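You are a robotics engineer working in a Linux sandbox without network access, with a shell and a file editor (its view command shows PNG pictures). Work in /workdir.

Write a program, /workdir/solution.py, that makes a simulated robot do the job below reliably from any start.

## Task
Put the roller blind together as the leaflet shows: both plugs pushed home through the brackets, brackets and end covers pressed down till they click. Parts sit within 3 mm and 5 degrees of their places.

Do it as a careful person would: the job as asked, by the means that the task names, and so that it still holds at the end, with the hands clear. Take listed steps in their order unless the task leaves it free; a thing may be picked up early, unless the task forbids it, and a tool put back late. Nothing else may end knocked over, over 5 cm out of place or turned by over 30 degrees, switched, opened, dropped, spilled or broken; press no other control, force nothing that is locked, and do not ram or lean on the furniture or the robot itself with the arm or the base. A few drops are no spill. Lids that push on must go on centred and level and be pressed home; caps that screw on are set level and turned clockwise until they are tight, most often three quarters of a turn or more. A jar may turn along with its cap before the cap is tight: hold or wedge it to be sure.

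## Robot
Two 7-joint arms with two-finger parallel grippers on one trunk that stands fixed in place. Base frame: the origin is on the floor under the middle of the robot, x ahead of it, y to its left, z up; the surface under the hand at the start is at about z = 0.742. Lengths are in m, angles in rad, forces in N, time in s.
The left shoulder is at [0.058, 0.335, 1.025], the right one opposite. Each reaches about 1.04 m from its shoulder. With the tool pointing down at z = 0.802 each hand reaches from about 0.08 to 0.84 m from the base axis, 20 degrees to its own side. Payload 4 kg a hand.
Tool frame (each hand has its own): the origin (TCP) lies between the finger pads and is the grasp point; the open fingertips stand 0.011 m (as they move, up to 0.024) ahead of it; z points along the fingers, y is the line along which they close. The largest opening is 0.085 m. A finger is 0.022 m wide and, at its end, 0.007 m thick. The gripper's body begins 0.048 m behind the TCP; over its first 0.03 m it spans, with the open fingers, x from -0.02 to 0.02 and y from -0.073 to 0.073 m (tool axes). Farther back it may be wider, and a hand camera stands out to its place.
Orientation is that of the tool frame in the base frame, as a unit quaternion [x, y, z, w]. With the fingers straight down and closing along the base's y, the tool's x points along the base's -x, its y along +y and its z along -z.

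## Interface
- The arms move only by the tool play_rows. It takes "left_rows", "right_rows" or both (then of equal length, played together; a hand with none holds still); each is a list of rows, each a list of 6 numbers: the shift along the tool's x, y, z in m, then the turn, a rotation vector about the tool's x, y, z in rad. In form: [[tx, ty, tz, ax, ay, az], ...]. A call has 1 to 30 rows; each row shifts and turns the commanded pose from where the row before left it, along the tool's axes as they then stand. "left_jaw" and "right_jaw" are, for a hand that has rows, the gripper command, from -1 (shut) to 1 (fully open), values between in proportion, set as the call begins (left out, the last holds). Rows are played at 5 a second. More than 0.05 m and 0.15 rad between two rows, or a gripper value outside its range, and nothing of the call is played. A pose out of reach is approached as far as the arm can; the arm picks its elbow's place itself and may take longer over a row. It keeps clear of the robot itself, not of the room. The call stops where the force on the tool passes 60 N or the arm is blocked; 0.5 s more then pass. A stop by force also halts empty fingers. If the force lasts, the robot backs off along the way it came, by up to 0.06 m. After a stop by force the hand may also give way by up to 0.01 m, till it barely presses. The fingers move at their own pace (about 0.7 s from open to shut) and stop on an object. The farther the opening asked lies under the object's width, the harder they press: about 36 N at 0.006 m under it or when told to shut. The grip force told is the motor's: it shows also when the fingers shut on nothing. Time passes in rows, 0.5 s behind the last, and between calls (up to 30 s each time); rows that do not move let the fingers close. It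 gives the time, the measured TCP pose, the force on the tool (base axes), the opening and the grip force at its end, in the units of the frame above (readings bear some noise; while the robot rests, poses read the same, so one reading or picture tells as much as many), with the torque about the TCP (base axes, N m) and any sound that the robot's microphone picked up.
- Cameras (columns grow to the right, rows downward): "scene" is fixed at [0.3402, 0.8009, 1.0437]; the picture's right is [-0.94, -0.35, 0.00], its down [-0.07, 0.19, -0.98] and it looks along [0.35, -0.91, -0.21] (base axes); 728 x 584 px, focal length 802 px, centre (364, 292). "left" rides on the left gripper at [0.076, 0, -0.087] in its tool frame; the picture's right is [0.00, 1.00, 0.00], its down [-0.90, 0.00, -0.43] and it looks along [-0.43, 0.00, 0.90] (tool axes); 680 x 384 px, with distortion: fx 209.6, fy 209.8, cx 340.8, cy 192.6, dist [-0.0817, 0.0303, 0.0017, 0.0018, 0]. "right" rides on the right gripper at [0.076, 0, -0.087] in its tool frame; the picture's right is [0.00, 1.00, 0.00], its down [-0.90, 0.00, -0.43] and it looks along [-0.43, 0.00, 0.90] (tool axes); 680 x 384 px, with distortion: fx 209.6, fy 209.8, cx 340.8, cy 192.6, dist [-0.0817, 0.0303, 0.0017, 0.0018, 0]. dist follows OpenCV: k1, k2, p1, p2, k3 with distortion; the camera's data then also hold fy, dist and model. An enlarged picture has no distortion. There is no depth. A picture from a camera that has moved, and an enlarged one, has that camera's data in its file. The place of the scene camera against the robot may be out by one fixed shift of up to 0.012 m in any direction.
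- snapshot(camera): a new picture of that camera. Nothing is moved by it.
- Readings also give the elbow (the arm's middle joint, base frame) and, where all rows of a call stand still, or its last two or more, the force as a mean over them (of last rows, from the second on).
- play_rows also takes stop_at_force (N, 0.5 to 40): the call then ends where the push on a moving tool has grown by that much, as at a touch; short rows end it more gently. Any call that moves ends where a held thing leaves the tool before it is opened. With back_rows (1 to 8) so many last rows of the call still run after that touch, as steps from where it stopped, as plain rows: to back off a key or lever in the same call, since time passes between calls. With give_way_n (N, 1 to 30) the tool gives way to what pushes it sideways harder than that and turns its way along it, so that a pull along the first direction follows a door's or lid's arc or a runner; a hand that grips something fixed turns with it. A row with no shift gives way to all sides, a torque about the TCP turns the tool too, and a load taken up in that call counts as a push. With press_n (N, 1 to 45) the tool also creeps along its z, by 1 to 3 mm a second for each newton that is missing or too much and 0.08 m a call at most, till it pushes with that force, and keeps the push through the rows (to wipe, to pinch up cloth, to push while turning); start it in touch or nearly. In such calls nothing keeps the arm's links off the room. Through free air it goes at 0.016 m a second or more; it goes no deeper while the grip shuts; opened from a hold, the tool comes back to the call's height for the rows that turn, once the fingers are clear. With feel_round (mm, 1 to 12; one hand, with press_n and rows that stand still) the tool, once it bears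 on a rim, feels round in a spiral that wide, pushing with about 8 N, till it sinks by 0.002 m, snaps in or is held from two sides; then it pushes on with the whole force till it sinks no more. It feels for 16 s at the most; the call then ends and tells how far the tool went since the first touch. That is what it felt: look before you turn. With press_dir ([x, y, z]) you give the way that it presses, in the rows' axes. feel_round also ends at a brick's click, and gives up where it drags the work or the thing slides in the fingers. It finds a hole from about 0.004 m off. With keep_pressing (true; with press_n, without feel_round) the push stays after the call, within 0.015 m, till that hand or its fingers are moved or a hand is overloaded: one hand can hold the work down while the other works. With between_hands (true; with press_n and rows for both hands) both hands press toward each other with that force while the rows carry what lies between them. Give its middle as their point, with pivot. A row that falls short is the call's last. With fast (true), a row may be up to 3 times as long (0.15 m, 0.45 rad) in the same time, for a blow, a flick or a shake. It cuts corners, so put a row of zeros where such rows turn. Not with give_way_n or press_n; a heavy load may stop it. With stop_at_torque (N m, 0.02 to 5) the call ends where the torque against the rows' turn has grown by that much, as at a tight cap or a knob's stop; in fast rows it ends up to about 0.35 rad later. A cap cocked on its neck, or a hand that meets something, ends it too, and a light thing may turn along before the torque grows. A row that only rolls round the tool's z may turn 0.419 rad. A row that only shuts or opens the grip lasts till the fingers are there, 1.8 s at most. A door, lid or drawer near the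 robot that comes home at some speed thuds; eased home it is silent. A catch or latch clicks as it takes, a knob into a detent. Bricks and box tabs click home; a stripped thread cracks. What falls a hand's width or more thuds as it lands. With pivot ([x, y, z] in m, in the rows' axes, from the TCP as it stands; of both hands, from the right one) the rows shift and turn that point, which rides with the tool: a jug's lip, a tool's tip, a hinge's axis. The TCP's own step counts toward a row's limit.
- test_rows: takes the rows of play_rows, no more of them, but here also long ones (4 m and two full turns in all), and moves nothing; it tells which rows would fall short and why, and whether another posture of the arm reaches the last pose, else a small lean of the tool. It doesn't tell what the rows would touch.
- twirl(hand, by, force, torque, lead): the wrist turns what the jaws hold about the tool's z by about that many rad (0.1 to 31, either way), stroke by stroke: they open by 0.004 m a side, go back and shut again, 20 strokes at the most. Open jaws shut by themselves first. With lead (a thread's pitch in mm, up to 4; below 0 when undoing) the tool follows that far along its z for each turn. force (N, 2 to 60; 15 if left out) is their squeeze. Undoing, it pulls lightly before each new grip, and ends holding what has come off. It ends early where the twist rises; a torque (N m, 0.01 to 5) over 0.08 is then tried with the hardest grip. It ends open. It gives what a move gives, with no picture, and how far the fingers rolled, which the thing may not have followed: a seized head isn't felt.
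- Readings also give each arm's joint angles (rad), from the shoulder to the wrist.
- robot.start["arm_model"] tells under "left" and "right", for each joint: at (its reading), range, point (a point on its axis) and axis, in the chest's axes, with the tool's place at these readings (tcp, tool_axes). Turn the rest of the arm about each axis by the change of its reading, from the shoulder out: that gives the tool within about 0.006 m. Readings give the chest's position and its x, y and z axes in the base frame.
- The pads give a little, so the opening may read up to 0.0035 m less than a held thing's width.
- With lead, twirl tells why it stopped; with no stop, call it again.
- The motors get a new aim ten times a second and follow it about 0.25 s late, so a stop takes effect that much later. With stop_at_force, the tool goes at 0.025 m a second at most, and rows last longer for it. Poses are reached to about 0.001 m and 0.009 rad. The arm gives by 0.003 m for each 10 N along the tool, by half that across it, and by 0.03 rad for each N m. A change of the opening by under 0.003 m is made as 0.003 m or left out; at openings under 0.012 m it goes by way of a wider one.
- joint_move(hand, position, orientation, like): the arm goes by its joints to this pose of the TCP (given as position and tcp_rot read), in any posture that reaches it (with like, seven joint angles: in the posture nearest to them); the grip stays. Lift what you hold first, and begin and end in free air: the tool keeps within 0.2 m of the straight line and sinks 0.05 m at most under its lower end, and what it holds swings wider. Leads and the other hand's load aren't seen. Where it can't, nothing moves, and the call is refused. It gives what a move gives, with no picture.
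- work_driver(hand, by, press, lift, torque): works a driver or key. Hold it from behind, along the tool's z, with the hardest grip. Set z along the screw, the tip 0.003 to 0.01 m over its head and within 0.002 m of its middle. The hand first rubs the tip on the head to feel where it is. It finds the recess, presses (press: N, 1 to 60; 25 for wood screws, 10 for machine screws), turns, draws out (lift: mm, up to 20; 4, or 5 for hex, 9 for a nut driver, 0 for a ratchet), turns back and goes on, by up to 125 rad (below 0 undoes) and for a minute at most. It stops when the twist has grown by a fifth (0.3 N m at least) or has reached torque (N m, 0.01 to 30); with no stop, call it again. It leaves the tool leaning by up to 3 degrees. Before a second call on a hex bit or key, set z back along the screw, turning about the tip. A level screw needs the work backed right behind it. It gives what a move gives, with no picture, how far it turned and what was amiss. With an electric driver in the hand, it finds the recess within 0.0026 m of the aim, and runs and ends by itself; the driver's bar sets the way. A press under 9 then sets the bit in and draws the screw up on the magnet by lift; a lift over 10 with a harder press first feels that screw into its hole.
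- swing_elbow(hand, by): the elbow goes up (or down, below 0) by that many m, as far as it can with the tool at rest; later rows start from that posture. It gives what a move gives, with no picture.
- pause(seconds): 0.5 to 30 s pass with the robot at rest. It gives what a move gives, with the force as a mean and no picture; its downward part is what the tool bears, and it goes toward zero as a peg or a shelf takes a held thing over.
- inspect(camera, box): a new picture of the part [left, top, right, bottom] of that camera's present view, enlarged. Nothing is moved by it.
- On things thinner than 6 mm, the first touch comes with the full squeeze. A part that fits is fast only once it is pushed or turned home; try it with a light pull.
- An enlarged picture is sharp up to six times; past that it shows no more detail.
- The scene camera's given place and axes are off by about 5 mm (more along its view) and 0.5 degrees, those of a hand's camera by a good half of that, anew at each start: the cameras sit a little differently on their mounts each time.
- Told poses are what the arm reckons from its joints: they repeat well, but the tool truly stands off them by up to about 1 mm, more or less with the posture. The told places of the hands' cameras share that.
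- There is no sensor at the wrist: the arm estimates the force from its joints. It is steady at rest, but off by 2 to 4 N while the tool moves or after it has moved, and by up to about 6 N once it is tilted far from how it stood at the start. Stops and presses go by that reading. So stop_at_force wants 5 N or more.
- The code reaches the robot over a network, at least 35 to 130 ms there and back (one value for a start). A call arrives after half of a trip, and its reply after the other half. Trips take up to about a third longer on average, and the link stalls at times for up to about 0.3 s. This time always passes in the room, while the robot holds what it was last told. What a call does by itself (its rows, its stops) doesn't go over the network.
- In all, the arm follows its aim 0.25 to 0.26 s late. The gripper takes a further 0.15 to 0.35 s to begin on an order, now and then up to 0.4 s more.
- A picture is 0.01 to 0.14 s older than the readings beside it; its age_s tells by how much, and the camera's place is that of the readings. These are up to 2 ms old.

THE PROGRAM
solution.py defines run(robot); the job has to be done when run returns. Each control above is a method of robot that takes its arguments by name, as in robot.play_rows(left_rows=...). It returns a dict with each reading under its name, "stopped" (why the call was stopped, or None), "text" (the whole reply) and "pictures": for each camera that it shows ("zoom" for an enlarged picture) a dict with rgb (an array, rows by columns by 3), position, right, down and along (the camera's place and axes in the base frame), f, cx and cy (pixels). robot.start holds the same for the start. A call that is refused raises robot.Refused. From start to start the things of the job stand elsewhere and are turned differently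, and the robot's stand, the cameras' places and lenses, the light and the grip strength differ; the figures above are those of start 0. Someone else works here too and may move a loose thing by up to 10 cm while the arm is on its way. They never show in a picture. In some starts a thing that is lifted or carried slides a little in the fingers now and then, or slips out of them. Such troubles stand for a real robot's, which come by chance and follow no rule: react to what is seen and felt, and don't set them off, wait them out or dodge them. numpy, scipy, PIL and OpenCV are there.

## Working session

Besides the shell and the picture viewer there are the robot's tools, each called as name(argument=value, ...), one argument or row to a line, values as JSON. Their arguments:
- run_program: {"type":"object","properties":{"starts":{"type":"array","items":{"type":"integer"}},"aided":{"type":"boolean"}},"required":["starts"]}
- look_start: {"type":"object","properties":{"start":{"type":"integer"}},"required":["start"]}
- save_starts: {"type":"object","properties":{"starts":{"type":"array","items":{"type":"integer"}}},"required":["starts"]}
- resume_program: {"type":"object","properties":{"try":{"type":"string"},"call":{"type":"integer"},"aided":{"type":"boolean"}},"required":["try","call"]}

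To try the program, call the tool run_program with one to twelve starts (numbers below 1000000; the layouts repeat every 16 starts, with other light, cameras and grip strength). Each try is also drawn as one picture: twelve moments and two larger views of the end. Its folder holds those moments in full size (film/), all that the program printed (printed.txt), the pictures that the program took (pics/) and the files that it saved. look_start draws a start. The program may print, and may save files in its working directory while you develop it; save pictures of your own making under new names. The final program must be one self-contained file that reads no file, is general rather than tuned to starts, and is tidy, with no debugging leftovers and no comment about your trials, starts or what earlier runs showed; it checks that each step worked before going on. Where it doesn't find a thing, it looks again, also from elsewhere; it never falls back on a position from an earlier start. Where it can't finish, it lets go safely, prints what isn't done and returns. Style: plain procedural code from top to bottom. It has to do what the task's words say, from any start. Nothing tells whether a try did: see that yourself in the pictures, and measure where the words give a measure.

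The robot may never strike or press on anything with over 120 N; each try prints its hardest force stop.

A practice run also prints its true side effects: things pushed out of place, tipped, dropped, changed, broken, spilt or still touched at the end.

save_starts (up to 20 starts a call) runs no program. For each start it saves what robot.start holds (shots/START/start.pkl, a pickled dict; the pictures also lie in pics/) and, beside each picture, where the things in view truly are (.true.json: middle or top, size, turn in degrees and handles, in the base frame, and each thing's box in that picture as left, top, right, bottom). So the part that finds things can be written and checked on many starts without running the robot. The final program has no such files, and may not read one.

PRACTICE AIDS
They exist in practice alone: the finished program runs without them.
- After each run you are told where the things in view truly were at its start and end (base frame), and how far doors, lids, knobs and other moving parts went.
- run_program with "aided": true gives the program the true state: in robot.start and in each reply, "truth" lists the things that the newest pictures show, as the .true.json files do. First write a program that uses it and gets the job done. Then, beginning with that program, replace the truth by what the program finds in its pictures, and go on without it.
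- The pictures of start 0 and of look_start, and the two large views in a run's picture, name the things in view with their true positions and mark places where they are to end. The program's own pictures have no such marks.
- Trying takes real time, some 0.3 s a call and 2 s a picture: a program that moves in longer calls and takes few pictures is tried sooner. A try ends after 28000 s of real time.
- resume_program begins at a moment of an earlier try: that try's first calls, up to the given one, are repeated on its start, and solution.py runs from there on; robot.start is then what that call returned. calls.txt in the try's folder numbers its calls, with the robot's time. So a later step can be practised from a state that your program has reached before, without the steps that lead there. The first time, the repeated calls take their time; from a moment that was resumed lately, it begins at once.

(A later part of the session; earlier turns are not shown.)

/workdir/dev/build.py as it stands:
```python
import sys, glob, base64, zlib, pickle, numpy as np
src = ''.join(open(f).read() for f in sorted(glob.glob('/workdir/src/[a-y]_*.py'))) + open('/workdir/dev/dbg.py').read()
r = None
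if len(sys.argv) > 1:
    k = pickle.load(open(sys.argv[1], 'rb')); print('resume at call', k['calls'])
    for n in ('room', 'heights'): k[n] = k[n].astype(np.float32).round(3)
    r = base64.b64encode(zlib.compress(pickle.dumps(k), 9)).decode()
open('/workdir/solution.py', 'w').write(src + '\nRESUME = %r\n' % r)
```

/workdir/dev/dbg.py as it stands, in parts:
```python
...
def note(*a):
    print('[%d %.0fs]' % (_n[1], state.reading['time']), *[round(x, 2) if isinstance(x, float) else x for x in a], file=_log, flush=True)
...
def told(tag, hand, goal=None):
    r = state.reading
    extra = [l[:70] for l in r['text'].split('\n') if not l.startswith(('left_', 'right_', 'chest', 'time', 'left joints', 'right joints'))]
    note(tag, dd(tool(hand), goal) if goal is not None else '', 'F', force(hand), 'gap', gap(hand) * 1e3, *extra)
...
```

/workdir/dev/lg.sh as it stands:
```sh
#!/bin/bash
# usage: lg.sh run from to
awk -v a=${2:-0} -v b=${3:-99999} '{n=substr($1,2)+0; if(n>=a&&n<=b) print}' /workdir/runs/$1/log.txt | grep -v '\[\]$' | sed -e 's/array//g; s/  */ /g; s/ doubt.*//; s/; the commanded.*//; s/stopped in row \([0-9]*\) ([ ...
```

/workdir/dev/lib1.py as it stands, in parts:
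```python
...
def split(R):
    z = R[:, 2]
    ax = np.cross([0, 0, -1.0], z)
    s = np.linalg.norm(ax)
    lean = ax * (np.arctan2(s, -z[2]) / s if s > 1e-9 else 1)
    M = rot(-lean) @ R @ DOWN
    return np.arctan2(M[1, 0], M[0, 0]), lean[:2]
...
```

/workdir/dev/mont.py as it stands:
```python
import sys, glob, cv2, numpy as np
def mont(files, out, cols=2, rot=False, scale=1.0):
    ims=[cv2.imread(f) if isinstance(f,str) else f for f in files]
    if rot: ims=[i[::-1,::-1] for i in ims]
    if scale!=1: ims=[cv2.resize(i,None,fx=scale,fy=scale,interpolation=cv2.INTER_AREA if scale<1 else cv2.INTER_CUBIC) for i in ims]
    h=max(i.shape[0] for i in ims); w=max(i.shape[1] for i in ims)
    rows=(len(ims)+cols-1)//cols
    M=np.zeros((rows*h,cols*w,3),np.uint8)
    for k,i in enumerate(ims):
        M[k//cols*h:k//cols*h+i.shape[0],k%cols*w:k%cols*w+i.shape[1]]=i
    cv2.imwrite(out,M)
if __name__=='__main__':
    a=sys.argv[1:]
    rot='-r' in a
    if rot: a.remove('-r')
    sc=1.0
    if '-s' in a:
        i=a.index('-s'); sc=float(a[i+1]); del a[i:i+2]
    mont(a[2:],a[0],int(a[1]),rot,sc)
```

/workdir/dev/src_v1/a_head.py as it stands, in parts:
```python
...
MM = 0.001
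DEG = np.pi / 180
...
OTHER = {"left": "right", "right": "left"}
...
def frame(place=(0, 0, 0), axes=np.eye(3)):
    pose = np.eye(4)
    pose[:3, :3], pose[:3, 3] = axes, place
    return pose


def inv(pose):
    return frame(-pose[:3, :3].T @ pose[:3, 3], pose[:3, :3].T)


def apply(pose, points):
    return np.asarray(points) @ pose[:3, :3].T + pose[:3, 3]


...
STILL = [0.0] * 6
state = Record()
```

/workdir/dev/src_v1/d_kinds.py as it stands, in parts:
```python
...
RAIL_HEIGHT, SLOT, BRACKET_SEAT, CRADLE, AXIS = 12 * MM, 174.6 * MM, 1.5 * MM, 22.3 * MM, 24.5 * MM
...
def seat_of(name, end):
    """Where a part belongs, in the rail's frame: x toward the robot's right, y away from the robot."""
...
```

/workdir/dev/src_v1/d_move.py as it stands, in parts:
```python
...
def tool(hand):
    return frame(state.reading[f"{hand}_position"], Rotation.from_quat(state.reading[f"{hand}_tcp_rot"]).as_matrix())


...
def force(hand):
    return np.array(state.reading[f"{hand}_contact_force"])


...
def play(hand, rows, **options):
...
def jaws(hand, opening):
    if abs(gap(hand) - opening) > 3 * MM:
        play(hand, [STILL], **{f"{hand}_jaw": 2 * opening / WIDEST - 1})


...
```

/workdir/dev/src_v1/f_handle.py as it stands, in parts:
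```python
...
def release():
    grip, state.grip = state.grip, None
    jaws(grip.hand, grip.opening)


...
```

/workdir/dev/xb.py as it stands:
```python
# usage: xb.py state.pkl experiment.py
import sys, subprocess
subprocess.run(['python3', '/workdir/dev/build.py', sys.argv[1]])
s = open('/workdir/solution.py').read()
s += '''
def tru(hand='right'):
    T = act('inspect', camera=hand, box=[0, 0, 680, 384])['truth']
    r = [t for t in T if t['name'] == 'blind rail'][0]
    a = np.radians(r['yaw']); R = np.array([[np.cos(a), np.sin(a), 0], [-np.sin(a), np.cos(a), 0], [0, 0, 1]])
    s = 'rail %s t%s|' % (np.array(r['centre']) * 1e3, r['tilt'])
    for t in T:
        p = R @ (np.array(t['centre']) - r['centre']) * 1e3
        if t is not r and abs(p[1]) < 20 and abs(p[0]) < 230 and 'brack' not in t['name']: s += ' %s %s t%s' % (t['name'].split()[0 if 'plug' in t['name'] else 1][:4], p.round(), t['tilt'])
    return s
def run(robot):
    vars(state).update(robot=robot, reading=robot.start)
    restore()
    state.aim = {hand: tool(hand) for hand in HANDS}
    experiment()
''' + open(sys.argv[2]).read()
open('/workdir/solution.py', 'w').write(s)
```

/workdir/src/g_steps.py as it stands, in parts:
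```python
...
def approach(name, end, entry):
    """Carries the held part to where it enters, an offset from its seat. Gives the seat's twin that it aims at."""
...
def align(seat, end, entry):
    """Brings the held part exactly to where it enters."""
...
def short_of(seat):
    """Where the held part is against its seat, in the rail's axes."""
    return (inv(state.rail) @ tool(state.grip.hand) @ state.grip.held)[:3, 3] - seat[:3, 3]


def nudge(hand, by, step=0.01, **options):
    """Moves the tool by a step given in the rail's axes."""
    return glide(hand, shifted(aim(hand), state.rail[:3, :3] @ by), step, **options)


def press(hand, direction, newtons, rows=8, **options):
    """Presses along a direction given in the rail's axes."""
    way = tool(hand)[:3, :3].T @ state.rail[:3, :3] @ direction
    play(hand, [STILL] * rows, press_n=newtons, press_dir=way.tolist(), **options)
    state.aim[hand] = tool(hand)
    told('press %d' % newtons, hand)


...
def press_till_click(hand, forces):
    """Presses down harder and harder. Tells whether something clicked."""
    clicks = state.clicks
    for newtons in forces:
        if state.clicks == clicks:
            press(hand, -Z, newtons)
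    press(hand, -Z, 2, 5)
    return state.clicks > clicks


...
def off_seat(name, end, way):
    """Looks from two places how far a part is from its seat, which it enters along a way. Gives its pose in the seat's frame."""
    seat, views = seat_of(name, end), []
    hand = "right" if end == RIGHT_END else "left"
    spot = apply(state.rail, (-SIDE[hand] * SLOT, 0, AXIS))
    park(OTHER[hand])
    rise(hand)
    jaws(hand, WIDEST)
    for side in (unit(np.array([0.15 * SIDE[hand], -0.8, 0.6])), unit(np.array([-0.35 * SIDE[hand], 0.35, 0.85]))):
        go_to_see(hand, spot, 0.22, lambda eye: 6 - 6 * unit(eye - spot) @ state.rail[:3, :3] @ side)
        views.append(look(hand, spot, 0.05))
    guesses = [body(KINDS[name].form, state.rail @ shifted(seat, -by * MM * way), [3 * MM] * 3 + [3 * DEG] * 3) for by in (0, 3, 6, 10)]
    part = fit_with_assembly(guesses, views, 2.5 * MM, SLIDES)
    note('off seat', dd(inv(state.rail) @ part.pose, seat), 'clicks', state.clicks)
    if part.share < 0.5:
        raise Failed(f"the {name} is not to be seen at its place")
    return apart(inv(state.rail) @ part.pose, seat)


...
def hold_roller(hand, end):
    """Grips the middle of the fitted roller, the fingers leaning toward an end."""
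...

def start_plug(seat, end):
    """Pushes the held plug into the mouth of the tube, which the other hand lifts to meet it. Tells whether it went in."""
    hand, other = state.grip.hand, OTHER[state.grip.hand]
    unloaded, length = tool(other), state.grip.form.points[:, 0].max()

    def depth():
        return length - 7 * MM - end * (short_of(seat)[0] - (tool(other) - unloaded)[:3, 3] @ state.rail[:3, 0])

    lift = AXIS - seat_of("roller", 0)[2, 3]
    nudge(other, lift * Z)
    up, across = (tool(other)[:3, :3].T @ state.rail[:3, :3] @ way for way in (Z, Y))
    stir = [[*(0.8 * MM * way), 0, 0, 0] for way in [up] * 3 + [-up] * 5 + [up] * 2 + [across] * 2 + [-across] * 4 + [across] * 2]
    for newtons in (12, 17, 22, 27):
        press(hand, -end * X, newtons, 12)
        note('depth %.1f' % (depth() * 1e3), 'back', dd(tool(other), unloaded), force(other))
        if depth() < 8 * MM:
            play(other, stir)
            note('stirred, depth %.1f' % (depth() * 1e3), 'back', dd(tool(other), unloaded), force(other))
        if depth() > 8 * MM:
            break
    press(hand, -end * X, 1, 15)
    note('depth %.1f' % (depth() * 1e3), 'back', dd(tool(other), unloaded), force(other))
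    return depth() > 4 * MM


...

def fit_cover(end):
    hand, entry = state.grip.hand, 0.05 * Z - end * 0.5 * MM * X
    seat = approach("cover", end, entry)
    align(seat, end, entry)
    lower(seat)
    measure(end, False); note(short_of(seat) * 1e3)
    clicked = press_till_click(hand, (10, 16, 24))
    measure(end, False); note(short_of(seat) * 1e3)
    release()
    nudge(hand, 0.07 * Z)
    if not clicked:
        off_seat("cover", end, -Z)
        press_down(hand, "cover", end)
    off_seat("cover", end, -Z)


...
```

```bash
cd /workdir && ls runs/020_start2/pics | grep png | tr '\n' ' '; ls runs/019_start2/ | grep dbg | tr '\n' ' '; python3 dev/mont.py /tmp/m.jpg 2 runs/020_start2/pics/$(ls runs/020_start2/pics | grep png | sed -n 2p) runs/020_start2/pics/$(ls runs/020_start2/pics | grep png | sed -n 7p) runs/019_start2/dbg*c301* runs/019_start2/dbg*c344*
```

```text
355_zoom.png 356_zoom.png 358_zoom.png 360_zoom.png 362_zoom.png 364_zoom.png 365_zoom.png 367_zoom.png 369_zoom.png 371_zoom.png 373_zoom.png 375_zoom.png 377_zoom.png 379_zoom.png 381_zoom.png 383_zoom.png 386_zoom.png 388_zoom.png 390_zoom.png dbg_001_c224_refind.jpg dbg_002_c228_refind.jpg dbg_003_c240_fit.jpg dbg_004_c240_fit.jpg dbg_005_c243_fit.jpg dbg_006_c243_fit.jpg dbg_007_c275_fit.jpg dbg_008_c275_fit.jpg dbg_009_c278_refind.jpg dbg_010_c282_refind.jpg dbg_011_c294_fit.jpg dbg_012_c294_fit.jpg dbg_013_c301_fit.jpg dbg_014_c301_fit.jpg dbg_015_c344_fit.jpg dbg_016_c344_fit.jpg dbg_017_c360_refind.jpg dbg_018_c376_refind.jpg dbg_019_c392_refind.jpg 
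```

View /tmp/m.jpg

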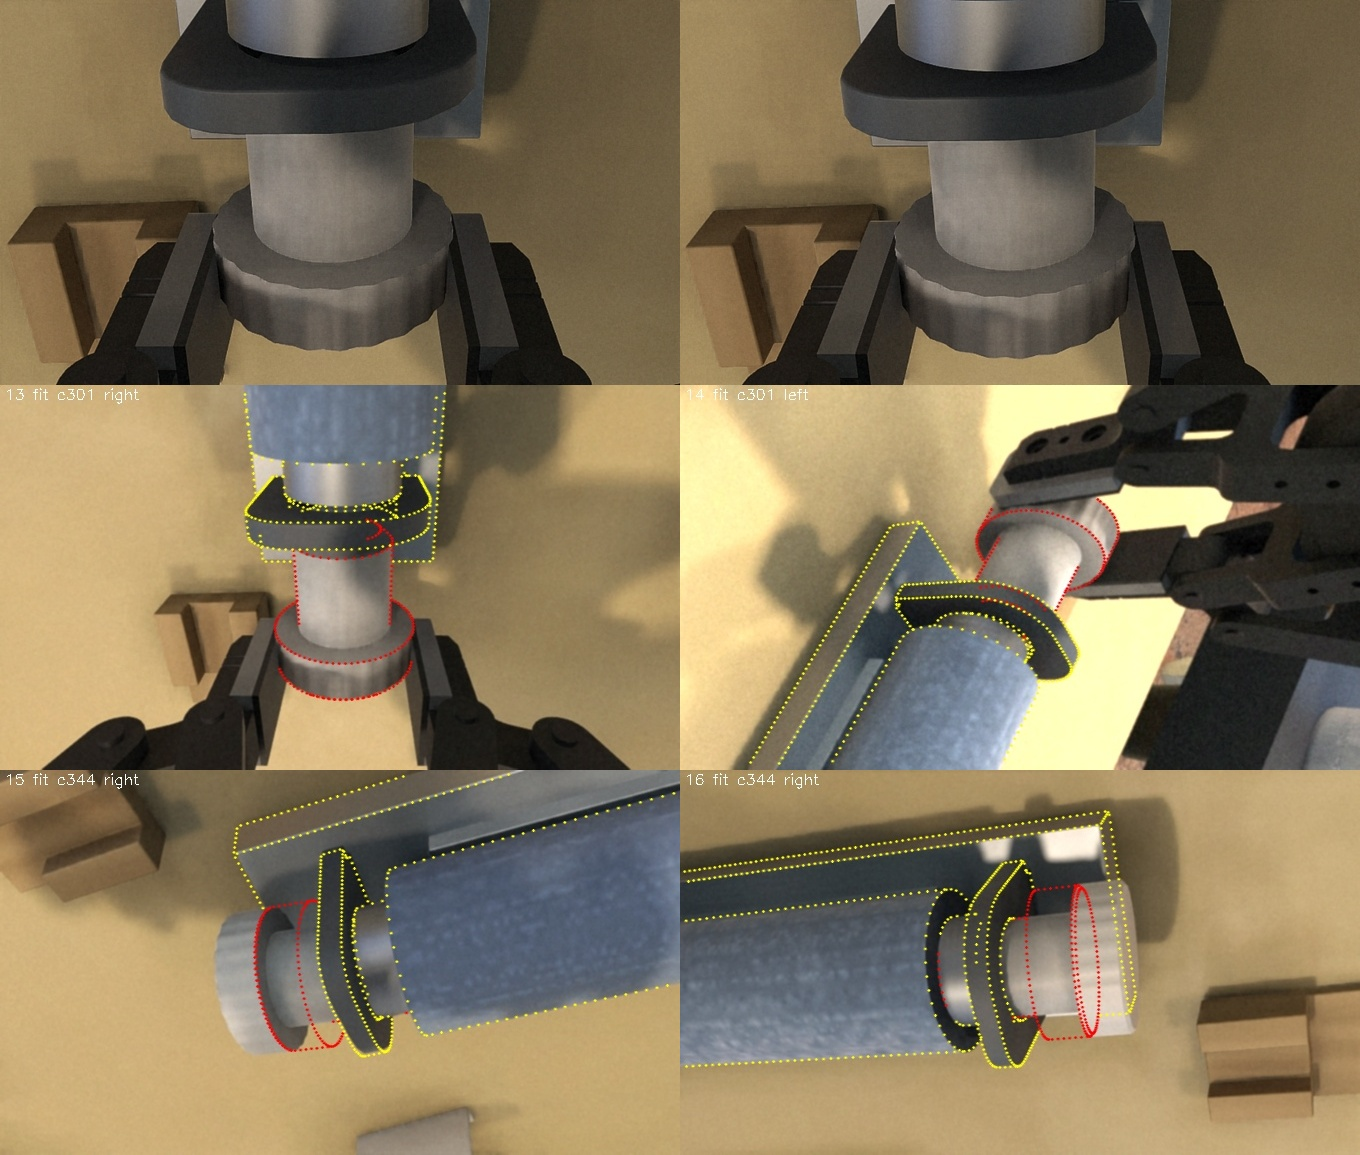

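```bash
cd /workdir && cat > dev/x0.py <<'E'
def setup():
    global hand, other, end, h0, o0
    hand, other, end = 'right', 'left', 1
    h0, o0 = tool(hand), tool(other)
def rep(tag):
    R = state.rail[:3, :3].T
    dh, do = (R @ (tool(h) - p)[:3, 3] * 1e3 for h, p in ((hand, h0), (other, o0)))
    note(tag, 'rel %.1f' % (do[0] - dh[0]), 'h', dh.round(1), 'o', do.round(1), 'Fh', (R @ force(hand)).round(), 'Fo', (R @ force(other)).round(), tru().split('|')[1])
E
cat dev/x0.py > dev/x2.py; cat >> dev/x2.py <<'E'
def experiment():
    setup()
    nudge(other, 1 * MM * Z); rep('lift')
    for k in range(3):
        press(hand, -X, 18, 10, feel_round=4); note(state.reading['text'][-300:].replace('\n', ' | ')); rep('felt')
        press(hand, -X, 2, 10); rep('eased')
E
python3 dev/xb.py runs/019_start2/state_4.pkl dev/x2.py
```

```text
resume at call 275
```

resume_program(
  try="019_start2",
  call=312,
  aided=true,
)

```text
start 2: the program ran to its end; ended at 729 s after 14 calls; force stops 0; side effects: blind roller is still touched; blind idle plug is still touched; picture: runs/021_start2/film.png
truly, at the start (base frame, m): blind rail middle [0.518, 0.053, 0.748], turned -91.0 degrees; blind roller middle [0.401, 0.05, 0.767], turned -92.0 degrees; spring plug middle [0.367, 0.382, 0.756], turned 72.0 degrees; idle plug middle [0.605, -0.236, 0.756], turned 90.0 degrees; blind bracket middle [0.603, 0.279, 0.77], turned -59.0 degrees; blind bracket middle [0.628, 0.236, 0.77], turned -59.0 degrees; end cover middle [0.651, 0.099, 0.751], turned 77.0 degrees; end cover middle [0.663, -0.14, 0.751], turned -163.0 degrees; plug rest middle [0.463, -0.19, 0.747], turned -89.0 degrees; plug rest middle [0.401, 0.315, 0.747], turned 66.0 degrees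; roller rest middle [0.401, 0.05, 0.744], turned -92.0 degrees; bracket rest middle [0.616, 0.257, 0.745], turned -59.0 degrees; backup power module middle [0.45, -0.343, 0.757], turned -89.0 degrees; data module middle [0.54, -0.341, 0.757], turned -89.0 degrees; switch module middle [0.63, -0.34, 0.757], turned -89.0 degrees
truly, at the end (base frame, m): blind rail middle [0.521, 0.077, 0.748], turned -92.0 degrees; blind roller middle [0.521, 0.076, 0.774], turned -91.0 degrees; spring plug middle [0.525, 0.233, 0.774], turned -91.0 degrees; idle plug middle [0.515, -0.114, 0.777], turned -93.0 degrees; blind bracket middle [0.525, 0.251, 0.77], turned -91.0 degrees; blind bracket middle [0.516, -0.098, 0.77], turned -91.0 degrees; end cover middle [0.651, 0.099, 0.751], turned 77.0 degrees; end cover middle [0.663, -0.14, 0.751], turned -163.0 degrees; plug rest middle [0.463, -0.19, 0.747], turned -89.0 degrees; roller rest middle [0.393, 0.051, 0.744], turned -88.0 degrees; bracket rest middle [0.616, 0.257, 0.745], turned -59.0 degrees; data module middle [0.54, -0.341, 0.757], turned -89.0 degrees; backup power module middle [0.45, -0.343, 0.757], turned -89.0 degrees; switch module middle [0.63, -0.34, 0.757], turned -89.0 degrees; plug rest middle [0.405, 0.312, 0.747], turned 64.0 degrees; power module middle [0.542, -0.421, 0.757], turned -89.0 degrees
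```

```bash
cd /workdir; W=400 dev/lg.sh 021_start2
```

```text
[277 705s] lift rel 0.2 h [0. 0. 0.] o [ 0.2 -0.1 0.8] Fh [ 3. -1. -2.] Fo [ 1. -1. 2.] roll [ 0. -1. 27.] t76 spri [-156. -1. 27.] t109 idle [195. 1. 27.] t11
[278 709s] * play_rows stop10: it sank and bears again, or is held from two sides
[278 709s] press 18 F [-0.4 -1.9 -1.9] gap 38.4 the right tool went since the first touch: [0.0003, 0.0089, 0.0013] stop10: it sank and bears again, or is held fr
[278 709s] 3] | the right tool went since the first touch: [0.0003, 0.0089, 0.0013] | chest position: [-0.0, 0.0002, 1.0248] | chest axes: [[1.0, 0.0, 0.0], [0.0, 1.0, 0.0], [0.0, 0.0, 1.0]] | stop10: it sank and bears again, or is held from two sides
[279 709s] felt rel 3.2 h [-11.7 0.9 1.2] o [-8.5 0.9 0.7] Fh [ 2. -0. -2.] Fo [ 1. -1. 3.] roll [ 1. 0. 26.] t76 spri [-156. -1. 27.] t109 idle [193. 2. 27.] t12
[280 712s] press 2 F [-0.3 -1.9 -1.4] gap 38.4
[281 712s] eased rel 3.3 h [-11.6 0.9 1.2] o [-8.3 0.9 0.5] Fh [ 2. -0. -1.] Fo [ 2. -1. 3.] roll [ 1. 0. 26.] t76 spri [-156. -1. 27.] t109 idle [193. 2. 27.] t12
[282 718s] * play_rows stop10: it sank and bears again, or is held from two sides
[282 718s] press 18 F [ 0.4 -1. -1.4] gap 38.4 the right tool went since the first touch: [0.0001, 0.0089, 0.0029] stop10: it sank and bears again, or is held fr
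[282 718s] 3] | the right tool went since the first touch: [0.0001, 0.0089, 0.0029] | chest position: [-0.0, 0.0002, 1.0248] | chest axes: [[1.0, 0.0, 0.0], [0.0, 1.0, 0.0], [0.0, 0.0, 1.0]] | stop10: it sank and bears again, or is held from two sides
[283 718s] felt rel 7.4 h [-22.5 0.6 4.4] o [-15.1 1.8 0. ] Fh [ 1. 0. -1.] Fo [ 1. -3. 2.] roll [ 1. 0. 26.] t76 spri [-156. -1. 27.] t109 idle [191. 1. 29.] t14
[284 721s] press 2 F [-0.1 -1.5 -0.5] gap 38.4
[285 721s] eased rel 7.3 h [-22.5 0.6 4.4] o [-15.2 1.8 0. ] Fh [ 2. -0. -1.] Fo [ 2. -2. 3.] roll [ 1. 0. 26.] t76 spri [-156. -1. 27.] t109 idle [191. 1. 29.] t14
[286 726s] * play_rows stop10: it sank and bears again, or is held from two sides
[286 726s] press 18 F [-1.4 -1.8 -1.3] gap 38.4 the right tool went since the first touch: [0.0007, 0.0065, 0.0012] stop10: it sank and bears again, or is held fr
[286 726s] 3] | the right tool went since the first touch: [0.0007, 0.0065, 0.0012] | chest position: [-0.0, 0.0002, 1.0248] | chest axes: [[1.0, 0.0, 0.0], [0.0, 1.0, 0.0], [0.0, 0.0, 1.0]] | stop10: it sank and bears again, or is held from two sides
[287 726s] felt rel 8.8 h [-30.6 1.2 5.5] o [-21.9 2.7 0. ] Fh [ 2. -1. -1.] Fo [ 0. -1. 2.] roll [ 1. -1. 26.] t76 spri [-156. -1. 26.] t109 idle [191. 1. 29.] t16
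[288 729s] press 2 F [-0.9 -1.8 -1.7] gap 38.4
[289 729s] eased rel 8.7 h [-30.6 1.2 5.5] o [-22. 2.8 -0.1] Fh [ 2. -1. -2.] Fo [ 0. -2. 2.] roll [ 1. 0. 26.] t76 spri [-156. -1. 26.] t109 idle [191. 1. 29.] t16
```

```bash
cd /workdir && cat dev/x0.py > dev/x3.py; cat >> dev/x3.py <<'E'
def experiment():
    setup()
    nudge(other, 1 * MM * Z); rep('lift')
    T = inv(tool(hand)) @ state.rail
    tip = apply(T, (0.174, 0, AXIS)); tip[1] = 0; note(tip * 1e3)
    ax, ay, az = T[:3, :3].T
    def turn(ways, a):
        play(hand, [[0, 0, 0, *(a * DEG * w)] for w in ways] + [STILL], pivot=tip.tolist())
    for n in (8, 14, 20):
        press(hand, -X, n, 10); rep('pushed')
        turn([ax] * 3 + [-ax] * 6 + [ax] * 3, 3); rep('twisted')
        press(hand, -X, n, 10); rep('pushed')
        turn([ay] * 3 + [-ay] * 6 + [ay] * 3, 0.8); rep('pitched')
        press(hand, -X, n, 10); rep('pushed')
        turn([az] * 3 + [-az] * 6 + [az] * 3, 0.8); rep('yawed')
E
python3 dev/xb.py runs/019_start2/state_4.pkl dev/x3.py
```

```text
resume at call 275
```

resume_program(
  try="019_start2",
  call=312,
  aided=true,
)

```text
start 2: the program ran to its end; ended at 758 s after 38 calls; force stops 0; side effects: blind roller is still touched; blind idle plug is still touched; picture: runs/022_start2/film.png
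truly, at the start (base frame, m): blind rail middle [0.518, 0.053, 0.748], turned -91.0 degrees; blind roller middle [0.401, 0.05, 0.767], turned -92.0 degrees; spring plug middle [0.367, 0.382, 0.756], turned 72.0 degrees; idle plug middle [0.605, -0.236, 0.756], turned 90.0 degrees; blind bracket middle [0.603, 0.279, 0.77], turned -59.0 degrees; blind bracket middle [0.628, 0.236, 0.77], turned -59.0 degrees; end cover middle [0.651, 0.099, 0.751], turned 77.0 degrees; end cover middle [0.663, -0.14, 0.751], turned -163.0 degrees; plug rest middle [0.463, -0.19, 0.747], turned -89.0 degrees; plug rest middle [0.401, 0.315, 0.747], turned 66.0 degrees; roller rest middle [0.401, 0.05, 0.744], turned -92.0 degrees; bracket rest middle [0.616, 0.257, 0.745], turned -59.0 degrees; backup power module middle [0.45, -0.343, 0.757], turned -89.0 degrees; data module middle [0.54, -0.341, 0.757], turned -89.0 degrees; switch module middle [0.63, -0.34, 0.757], turned -89.0 degrees
truly, at the end (base frame, m): blind rail middle [0.519, 0.064, 0.748], turned -91.0 degrees; blind roller middle [0.519, 0.064, 0.774], turned -91.0 degrees; spring plug middle [0.523, 0.22, 0.775], turned -91.0 degrees; idle plug middle [0.515, -0.107, 0.775], turned -92.0 degrees; blind bracket middle [0.523, 0.238, 0.77], turned -91.0 degrees; blind bracket middle [0.514, -0.111, 0.77], turned -91.0 degrees; end cover middle [0.651, 0.099, 0.751], turned 77.0 degrees; end cover middle [0.663, -0.14, 0.751], turned -163.0 degrees; plug rest middle [0.463, -0.19, 0.747], turned -89.0 degrees; roller rest middle [0.393, 0.051, 0.744], turned -88.0 degrees; bracket rest middle [0.616, 0.257, 0.745], turned -59.0 degrees; data module middle [0.54, -0.341, 0.757], turned -89.0 degrees; backup power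 module middle [0.45, -0.343, 0.757], turned -89.0 degrees; switch module middle [0.63, -0.34, 0.757], turned -89.0 degrees; plug rest middle [0.405, 0.312, 0.747], turned 64.0 degrees; power module middle [0.542, -0.421, 0.757], turned -89.0 degrees
```

```bash
cd /workdir; W=400 dev/lg.sh 022_start2 | grep -v press
```

```text
[277 705s] lift rel 0.2 h [0. 0. 0.] o [ 0.2 -0.1 0.8] Fh [ 3. -1. -2.] Fo [ 1. -1. 2.] roll [ 0. -1. 27.] t76 spri [-156. -1. 27.] t109 idle [195. 1. 27.] t11
[277 705s] [38.09 0. 15.53]
[279 708s] pushed rel 1.5 h [-4.2 0.4 -0.1] o [-2.7 0. 1. ] Fh [ 7. 0. -2.] Fo [-4. -2. 3.] roll [ 0. 0. 27.] t76 spri [-156. 1. 27.] t109 idle [194. -2. 27.] t11
[281 711s] twisted rel 3.1 h [-5.6 0.3 -0.4] o [-2.5 -0.1 1. ] Fh [ 5. 1. -1.] Fo [-3. -1. 2.] roll [ 0. -1. 26.] t76 spri [-156. 1. 27.] t109 idle [193. -2. 27.] t11
[283 714s] pushed rel 3.1 h [-6. 0.4 -0.3] o [-2.9 0. 1. ] Fh [ 8. 1. -1.] Fo [-4. -1. 2.] roll [ 1. 0. 27.] t76 spri [-156. 1. 27.] t109 idle [193. -2. 27.] t11
[285 717s] pitched rel 3.6 h [-6.7 0.4 0.2] o [-3.1 0. 1. ] Fh [6. 0. 0.] Fo [-4. -2. 2.] roll [ 1. 0. 26.] t76 spri [-156. -1. 27.] t109 idle [193. 2. 27.] t11
[287 720s] pushed rel 3.6 h [-6.7 0.4 0.2] o [-3.1 0.1 0.9] Fh [ 8. -0. 2.] Fo [-4. -1. 2.] roll [ 1. 0. 26.] t76 spri [-156. -1. 27.] t109 idle [193. 2. 27.] t11
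[289 723s] yawed rel 4.3 h [-7.2 0.9 0.2] o [-2.9 0.2 0.9] Fh [ 6. -2. -3.] Fo [-4. -1. 2.] roll [ 1. 0. 26.] t76 spri [-156. 1. 27.] t109 idle [192. -2. 27.] t11
[291 726s] pushed rel 4.9 h [-10.7 1. 0. ] o [-5.8 0.7 0.6] Fh [14. -1. 0.] Fo [-8. -1. 2.] roll [ 1. 0. 26.] t76 spri [-156. 1. 27.] t109 idle [192. -1. 27.] t11
[293 729s] twisted rel 7.5 h [-12.9 0.9 -0.1] o [-5.4 0.7 1. ] Fh [10. -0. -1.] Fo [-7. -2. 1.] roll [ 0. 0. 27.] t76 spri [-156. 1. 27.] t109 idle [188. -2. 27.] t11
[295 731s] pushed rel 7.7 h [-14.3 1. -0.1] o [-6.6 0.9 0.8] Fh [14. 1. -0.] Fo [-8. -2. 1.] roll [ 0. -1. 26.] t76 spri [-156. 0. 27.] t109 idle [188. -2. 27.] t11
[297 735s] pitched rel 9.4 h [-15.9 1.1 0.2] o [-6.5 0.8 1. ] Fh [12. -1. -1.] Fo [-8. -2. 1.] roll [ 0. 0. 27.] t76 spri [-156. 1. 27.] t109 idle [187. -1. 27.] t11
[299 737s] pushed rel 9.5 h [-16. 1.1 0.3] o [-6.5 0.9 0.9] Fh [14. -2. -1.] Fo [-8. -2. 1.] roll [ 0. 0. 27.] t76 spri [-156. 1. 27.] t109 idle [187. -1. 27.] t11
[301 740s] yawed rel 11.1 h [-17.8 1.2 0.1] o [-6.7 0.9 0.9] Fh [12. 2. -2.] Fo [-8. -2. 1.] roll [ 0. -1. 27.] t76 spri [-157. 0. 27.] t109 idle [185. -2. 27.] t11
[303 743s] pushed rel 11.8 h [-21.8 1.4 0. ] o [-10. 1.3 0.9] Fh [19. 0. -0.] Fo [-14. -3. 1.] roll [ 0. 0. 26.] t76 spri [-156. 1. 27.] t109 idle [184. -2. 27.] t11
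[305 746s] twisted rel 19.7 h [-27.2 1.1 -0.3] o [-7.5 0.6 0.8] Fh [13. 1. -1.] Fo [-10. -3. 2.] roll [ 0. -1. 26.] t76 spri [-156. 0. 27.] t109 idle [176. -2. 27.] t11
[307 749s] pushed rel 20.3 h [-30.3 1.7 -0.2] o [-10. 1.3 0.8] Fh [20. -1. 0.] Fo [-14. -3. 2.] roll [ 0. 0. 26.] t76 spri [-156. 0. 27.] t109 idle [175. -1. 27.] t11
[309 752s] pitched rel 22.8 h [-31.7 1.6 -0.3] o [-8.9 1.2 0.8] Fh [17. -0. -2.] Fo [-12. -2. 2.] roll [ 1. 0. 26.] t76 spri [-156. 0. 27.] t109 idle [174. -1. 27.] t11
[311 755s] pushed rel 22.9 h [-32.9 1.5 -0.3] o [-10. 1.2 0.6] Fh [20. 0. 0.] Fo [-13. -2. 2.] roll [ 0. 0. 26.] t76 spri [-156. 0. 27.] t109 idle [173. -1. 27.] t11
[313 758s] yawed rel 25.5 h [-35.1 1.4 -0.3] o [-9.6 1.1 0.7] Fh [18. 0. 1.] Fo [-13. -2. 2.] roll [ 0. 0. 26.] t76 spri [-156. 1. 27.] t109 idle [171. -1. 27.] t11
```

```bash
cd /workdir && python3 - <<'E'
s=open('src/g_steps.py').read()
a=s.index('def start_plug('); b=s.index('def fit_cover(')
s=s[:a]+'''def drive_plug(end, to_go, axis, swing):
    """Pushes the held plug in against the other hand, which holds the roller up to it.
    The plug is turned to and fro about an axis of the rail meanwhile, as it sits tight."""
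    hand, other = state.grip.hand, OTHER[state.grip.hand]

    def span():
        return end * (tool(hand) - tool(other))[:3, 3] @ state.rail[:3, 0]

    hold_roller(other, end)
    nudge(other, (AXIS + 0.5 * MM - seat_of("roller", 0)[2, 3]) * Z)
    at_home = span() - to_go
    turn = tool(hand)[:3, :3].T @ state.rail[:3, :3] @ axis * swing / 4
    rows = [[0, 0, 0, *(way * turn)] for way in [0] * 4 + [1] * 4 + [-1] * 8 + [1] * 4 + [0] * 2]
    for newtons in (13, 17) + (21,) * 12:
        before = span()
        press(hand, -end * X, newtons, rows, pivot=apply(state.grip.held, 5 * MM * X).tolist())
        note('to go %.1f' % (1e3 * (span() - at_home)), force(other))
        if span() < at_home - 3 * MM or before - span() < 0.6 * MM and newtons > 20:
            break
    press(hand, -end * X, 1, [STILL] * 15)
    state.rail = state.rail @ frame((short_of(seat_of(state.grip.name, end))[0] - end * max(span() - at_home, 0)) * X)
    jaws(other, 0.066)
    release()
    nudge(hand, end * 4 * MM * X)
    nudge(hand, 0.06 * Z)


def fit_plug(end):
    hand, name = state.grip.hand, state.grip.name
    entry = end * (state.grip.form.points[:, 0].max() + 3 * MM) * X
    seat = approach(name, end, entry)
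    align(seat, end, entry)
    nudge(hand, -end * 7 * MM * X, 1.2 * MM, stop_at_force=6)
    told('fed', hand); note(short_of(seat) * 1e3)
    drive_plug(end, end * short_of(seat)[0], X, 12 * DEG)
    off_seat(name, end, -end * X)


'''+s[b:]
s=s.replace('''def press(hand, direction, newtons, rows=8, **options):''','''def press(hand, direction, newtons, rows=(STILL,) * 8, **options):''')
s=s.replace("play(hand, [STILL] * rows, press_n","play(hand, list(rows), press_n").replace("press(hand, -Z, 2, 5)","press(hand, -Z, 2)")
s=s.replace("for by in (0, 3, 6, 10)]","for by in range(0, 30 if 'plug' in name else 10, 4)]")
open('src/g_steps.py','w').write(s)
E
python3 dev/build.py runs/019_start2/state_4.pkl
```

```text
resume at call 275
```

resume_program(
  try="019_start2",
  call=275,
  aided=true,
)

```text
start 2: the program ran to its end; ended at 1154 s after 186 calls; force stops 0; side effects: blind cover1 is still touched; picture: runs/023_start2/film.png
truly, at the start (base frame, m): blind rail middle [0.518, 0.053, 0.748], turned -91.0 degrees; blind roller middle [0.401, 0.05, 0.767], turned -92.0 degrees; spring plug middle [0.367, 0.382, 0.756], turned 72.0 degrees; idle plug middle [0.605, -0.236, 0.756], turned 90.0 degrees; blind bracket middle [0.603, 0.279, 0.77], turned -59.0 degrees; blind bracket middle [0.628, 0.236, 0.77], turned -59.0 degrees; end cover middle [0.651, 0.099, 0.751], turned 77.0 degrees; end cover middle [0.663, -0.14, 0.751], turned -163.0 degrees; plug rest middle [0.463, -0.19, 0.747], turned -89.0 degrees; plug rest middle [0.401, 0.315, 0.747], turned 66.0 degrees; roller rest middle [0.401, 0.05, 0.744], turned -92.0 degrees; bracket rest middle [0.616, 0.257, 0.745], turned -59.0 degrees; backup power module middle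 [0.45, -0.343, 0.757], turned -89.0 degrees; data module middle [0.54, -0.341, 0.757], turned -89.0 degrees; switch module middle [0.63, -0.34, 0.757], turned -89.0 degrees
truly, at the end (base frame, m): blind rail middle [0.516, 0.057, 0.748], turned -91.0 degrees; blind roller middle [0.516, 0.056, 0.774], turned -91.0 degrees; spring plug middle [0.519, 0.213, 0.774], turned -91.0 degrees; idle plug middle [0.513, -0.113, 0.775], turned -91.0 degrees; blind bracket middle [0.52, 0.231, 0.77], turned -91.0 degrees; blind bracket middle [0.513, -0.118, 0.77], turned -91.0 degrees; end cover middle [0.774, 0.044, 0.751], turned 94.0 degrees; end cover middle [0.362, -0.419, 0.975], turned -126.0 degrees; network module middle [0.452, -0.423, 0.757], turned -89.0 degrees; backup power module middle [0.45, -0.343, 0.757], turned -89.0 degrees; plug rest middle [0.405, 0.312, 0.747], turned 64.0 degrees; power module middle [0.542, -0.421, 0.757], turned -89.0 degrees; data module middle [0.54, -0.341, 0.757], turned -89.0 degrees; plug rest middle [0.463, -0.19, 0.747], turned -89.0 degrees; socket strip cover middle [0.446, -0.678, 0.756], turned -89.0 degrees; screen module middle [0.632, -0.42, 0.757], turned -89.0 degrees
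idle plug: the idle plug slipped out of the fingers
solution.py:1132: UserWarning: Gimbal lock detected. Setting third angle to zero since it is not possible to uniquely determine all angles.
  plan = plan_pick(part, end)
cover: the cover slipped out of the fingers
cover: the cover slipped out of the fingers
cover: the right arm finds no way
cover: the right arm finds no way
the cover is not fitted
```

```bash
cd /workdir; W=170 dev/lg.sh 023_start2 300 | grep -v 'refind\|down\|grip'
```

```text
[303 706s] rail [(0.78, ([0.52, 0.05])), (0.77, ([0.52, 0.05])), (0.64, ([0.52, 0.09])), (0.52, ([0.3 , 0.05])), (0.67, ([0.52, 0.01])), (0.53, ([0.3 , 0.04]))]
[303 706s] idle plug [(0.81, 0.62, 0, ([ 0.57, -0.13])), (0.47, 0.19, 0, ([ 0.54, -0.41]))]
[303 706s] cover [(0.94, 0.85, 0, ([ 0.67, -0.14])), (0.89, 0.76, 0, ([0.65, 0.1 ])), (0.56, 0.19, 3, ([ 0.53, -0.41])), (0.59, 0.17, 3, ([ 0.64, -0.42]))]
[306 736s] plan idle plug right 0 cost 0.52 pick 0.01 None
[321 766s] fit 0.77 0.82 rail [-2.9 -0.4 -2.1][0. 0. 0.4] ERR rail [ 0.4 -0.7 -1.1] part [-0.3 2.6 0.7] tilt 173
[321 766s] held [-0.6 -0.2 2.2][0.1 6.9 0.2]
[328 772s] fit 0.73 0.83 rail [ 0.8 -0.1 -0.1][ 0. -0. -0.1] ERR rail [ 0.4 0. -1.2] part [-0.5 1.3 0. ] tilt 178
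[328 772s] held [ 0.5 -0.1 0.1][-0.1 -0. 0.2]
[333 780s] fed F [-1.4 -4.2 -1.8] gap 38.1
[333 780s] [24.58 -0.28 0.24]
[338 791s] backing [ 0.1 -0.4 -0.2][-0.2 0. -0.1] F [-0.7 -0.5 0.4] gap 44.0
[340 797s] press 13 F [ -0.5 -12.8 0.2] gap 38.1
[340 797s] to go 18.8 [-1.6 9.9 -1.6]
[341 802s] press 17 F [ -0.1 -15.6 -1.6] gap 38.1
[341 802s] to go 10.7 [-1.6 13.7 0.1]
[342 807s] press 21 F [ 0.4 -21.4 0.5] gap 38.1
[342 807s] to go -2.3 [-2.3 17.2 0.8]
[343 812s] press 21 F [ 0.1 -20.9 -0.1] gap 38.1
[343 812s] to go -3.0 [-2.1 18.6 0.1]
[344 817s] press 21 F [ 1. -21.8 -0.6] gap 38.1
[344 817s] to go -3.5 [-3. 19.6 1. ]
[345 820s] press 1 F [ 0.4 -1.6 -3.5] gap 38.1
[358 852s] fit 0.77 0.77 rail [1. 1.2 1.1][-0. -0. -0.3] ERR rail [-0.4 2.1 -0.1] part [-0.4 -1.4 -0.8] tilt 179
[358 852s] off seat [-0. -0.2 -1.3][-0. -0. 0.4] clicks 2
[358 852s] CHECKPOINT ('idle plug', 1)
[361 858s] plan cover left 7 cost 1.11 pick 0.01 [740. 360. 750.5] [180. 90. 0.]
[372 886s] * play_rows stop6: the held thing left the tool
[373 887s] !!! cover: the cover slipped out of the fingers
[385 915s] rail [(0.75, ([0.52, 0.06])), (0.72, ([0.52, 0.06])), (0.56, ([0.52, 0.12])), (0.61, ([0.52, 0.02])), (0.4, ([ 0.29, -0.31])), (0.54, ([ 0.3 , -0.31]))]
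[385 915s] cover [(0.91, 0.81, 0, ([ 0.67, -0.14])), (0.89, 0.74, 0, ([0.7 , 0.08])), (0.67, 0.38, 3, ([ 0.54, -0.41])), (0.73, 0.28, 1, ([ 0.32, -0.32]))]
[389 946s] plan cover left 3 cost 0.12 pick 0.02 None
[401 974s] * play_rows heard: thud stop3: the held thing left the tool
[403 983s] !!! cover: the cover slipped out of the fingers
[415 1010s] rail [(0.71, ([0.52, 0.06])), (0.7, ([0.52, 0.06])), (0.42, ([0.17, 0.28])), (0.44, ([ 0.3 , -0.25])), (0.54, ([0.52, 0.1 ])), (0.64, ([0.16, 0.23]))]
[415 1010s] cover [(0.92, 0.81, 0, ([ 0.67, -0.14])), (0.65, 0.31, 2, ([ 0.27, -0.08])), (0.5, 0.17, 2, ([ 0.23, -0.1 ])), (0.56, 0.17, 3, ([ 0.3 , -0.27]))]
[421 1045s] plan cover right 4 cost 1.33 pick 0.09 [620. 400. 764.1] [30. 0. 0.]
[433 1064s] REFUSED joint_move it found no way there; nothing moved
[435 1067s] REFUSED joint_move it found no way there; nothing moved
[437 1078s] REFUSED joint_move it found no way there; nothing moved
[438 1078s] REFUSED joint_move it found no way there; nothing moved
[440 1088s] REFUSED joint_move it found no way there; nothing moved
[440 1088s] !!! cover: the right arm finds no way
[452 1110s] rail [(0.78, ([0.52, 0.06])), (0.77, ([0.52, 0.06])), (0.26, ([0.3 , 0.02])), (0.48, ([0.3, 0.1])), (0.47, ([0.3 , 0.01])), (0.39, ([0.23, 0.35]))]
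[452 1110s] cover [(0.95, 0.84, 0, ([0.78, 0.04]))]
[454 1143s] REFUSED joint_move it found no way there; nothing moved
[456 1146s] REFUSED joint_move it found no way there; nothing moved
[457 1146s] REFUSED joint_move it found no way there; nothing moved
[459 1147s] REFUSED joint_move it found no way there; nothing moved
[460 1147s] REFUSED joint_move it found no way there; nothing moved
[460 1147s] !!! cover: the right arm finds no way
[460 1147s] !!! the cover is not fitted
```

```bash
cd /workdir && python3 dev/mont.py /tmp/m.jpg 4 -s 0.55 $(for i in $(seq 0 15); do echo shots/$i/pics/000_left.png; done)
```

```text
(no output)
```

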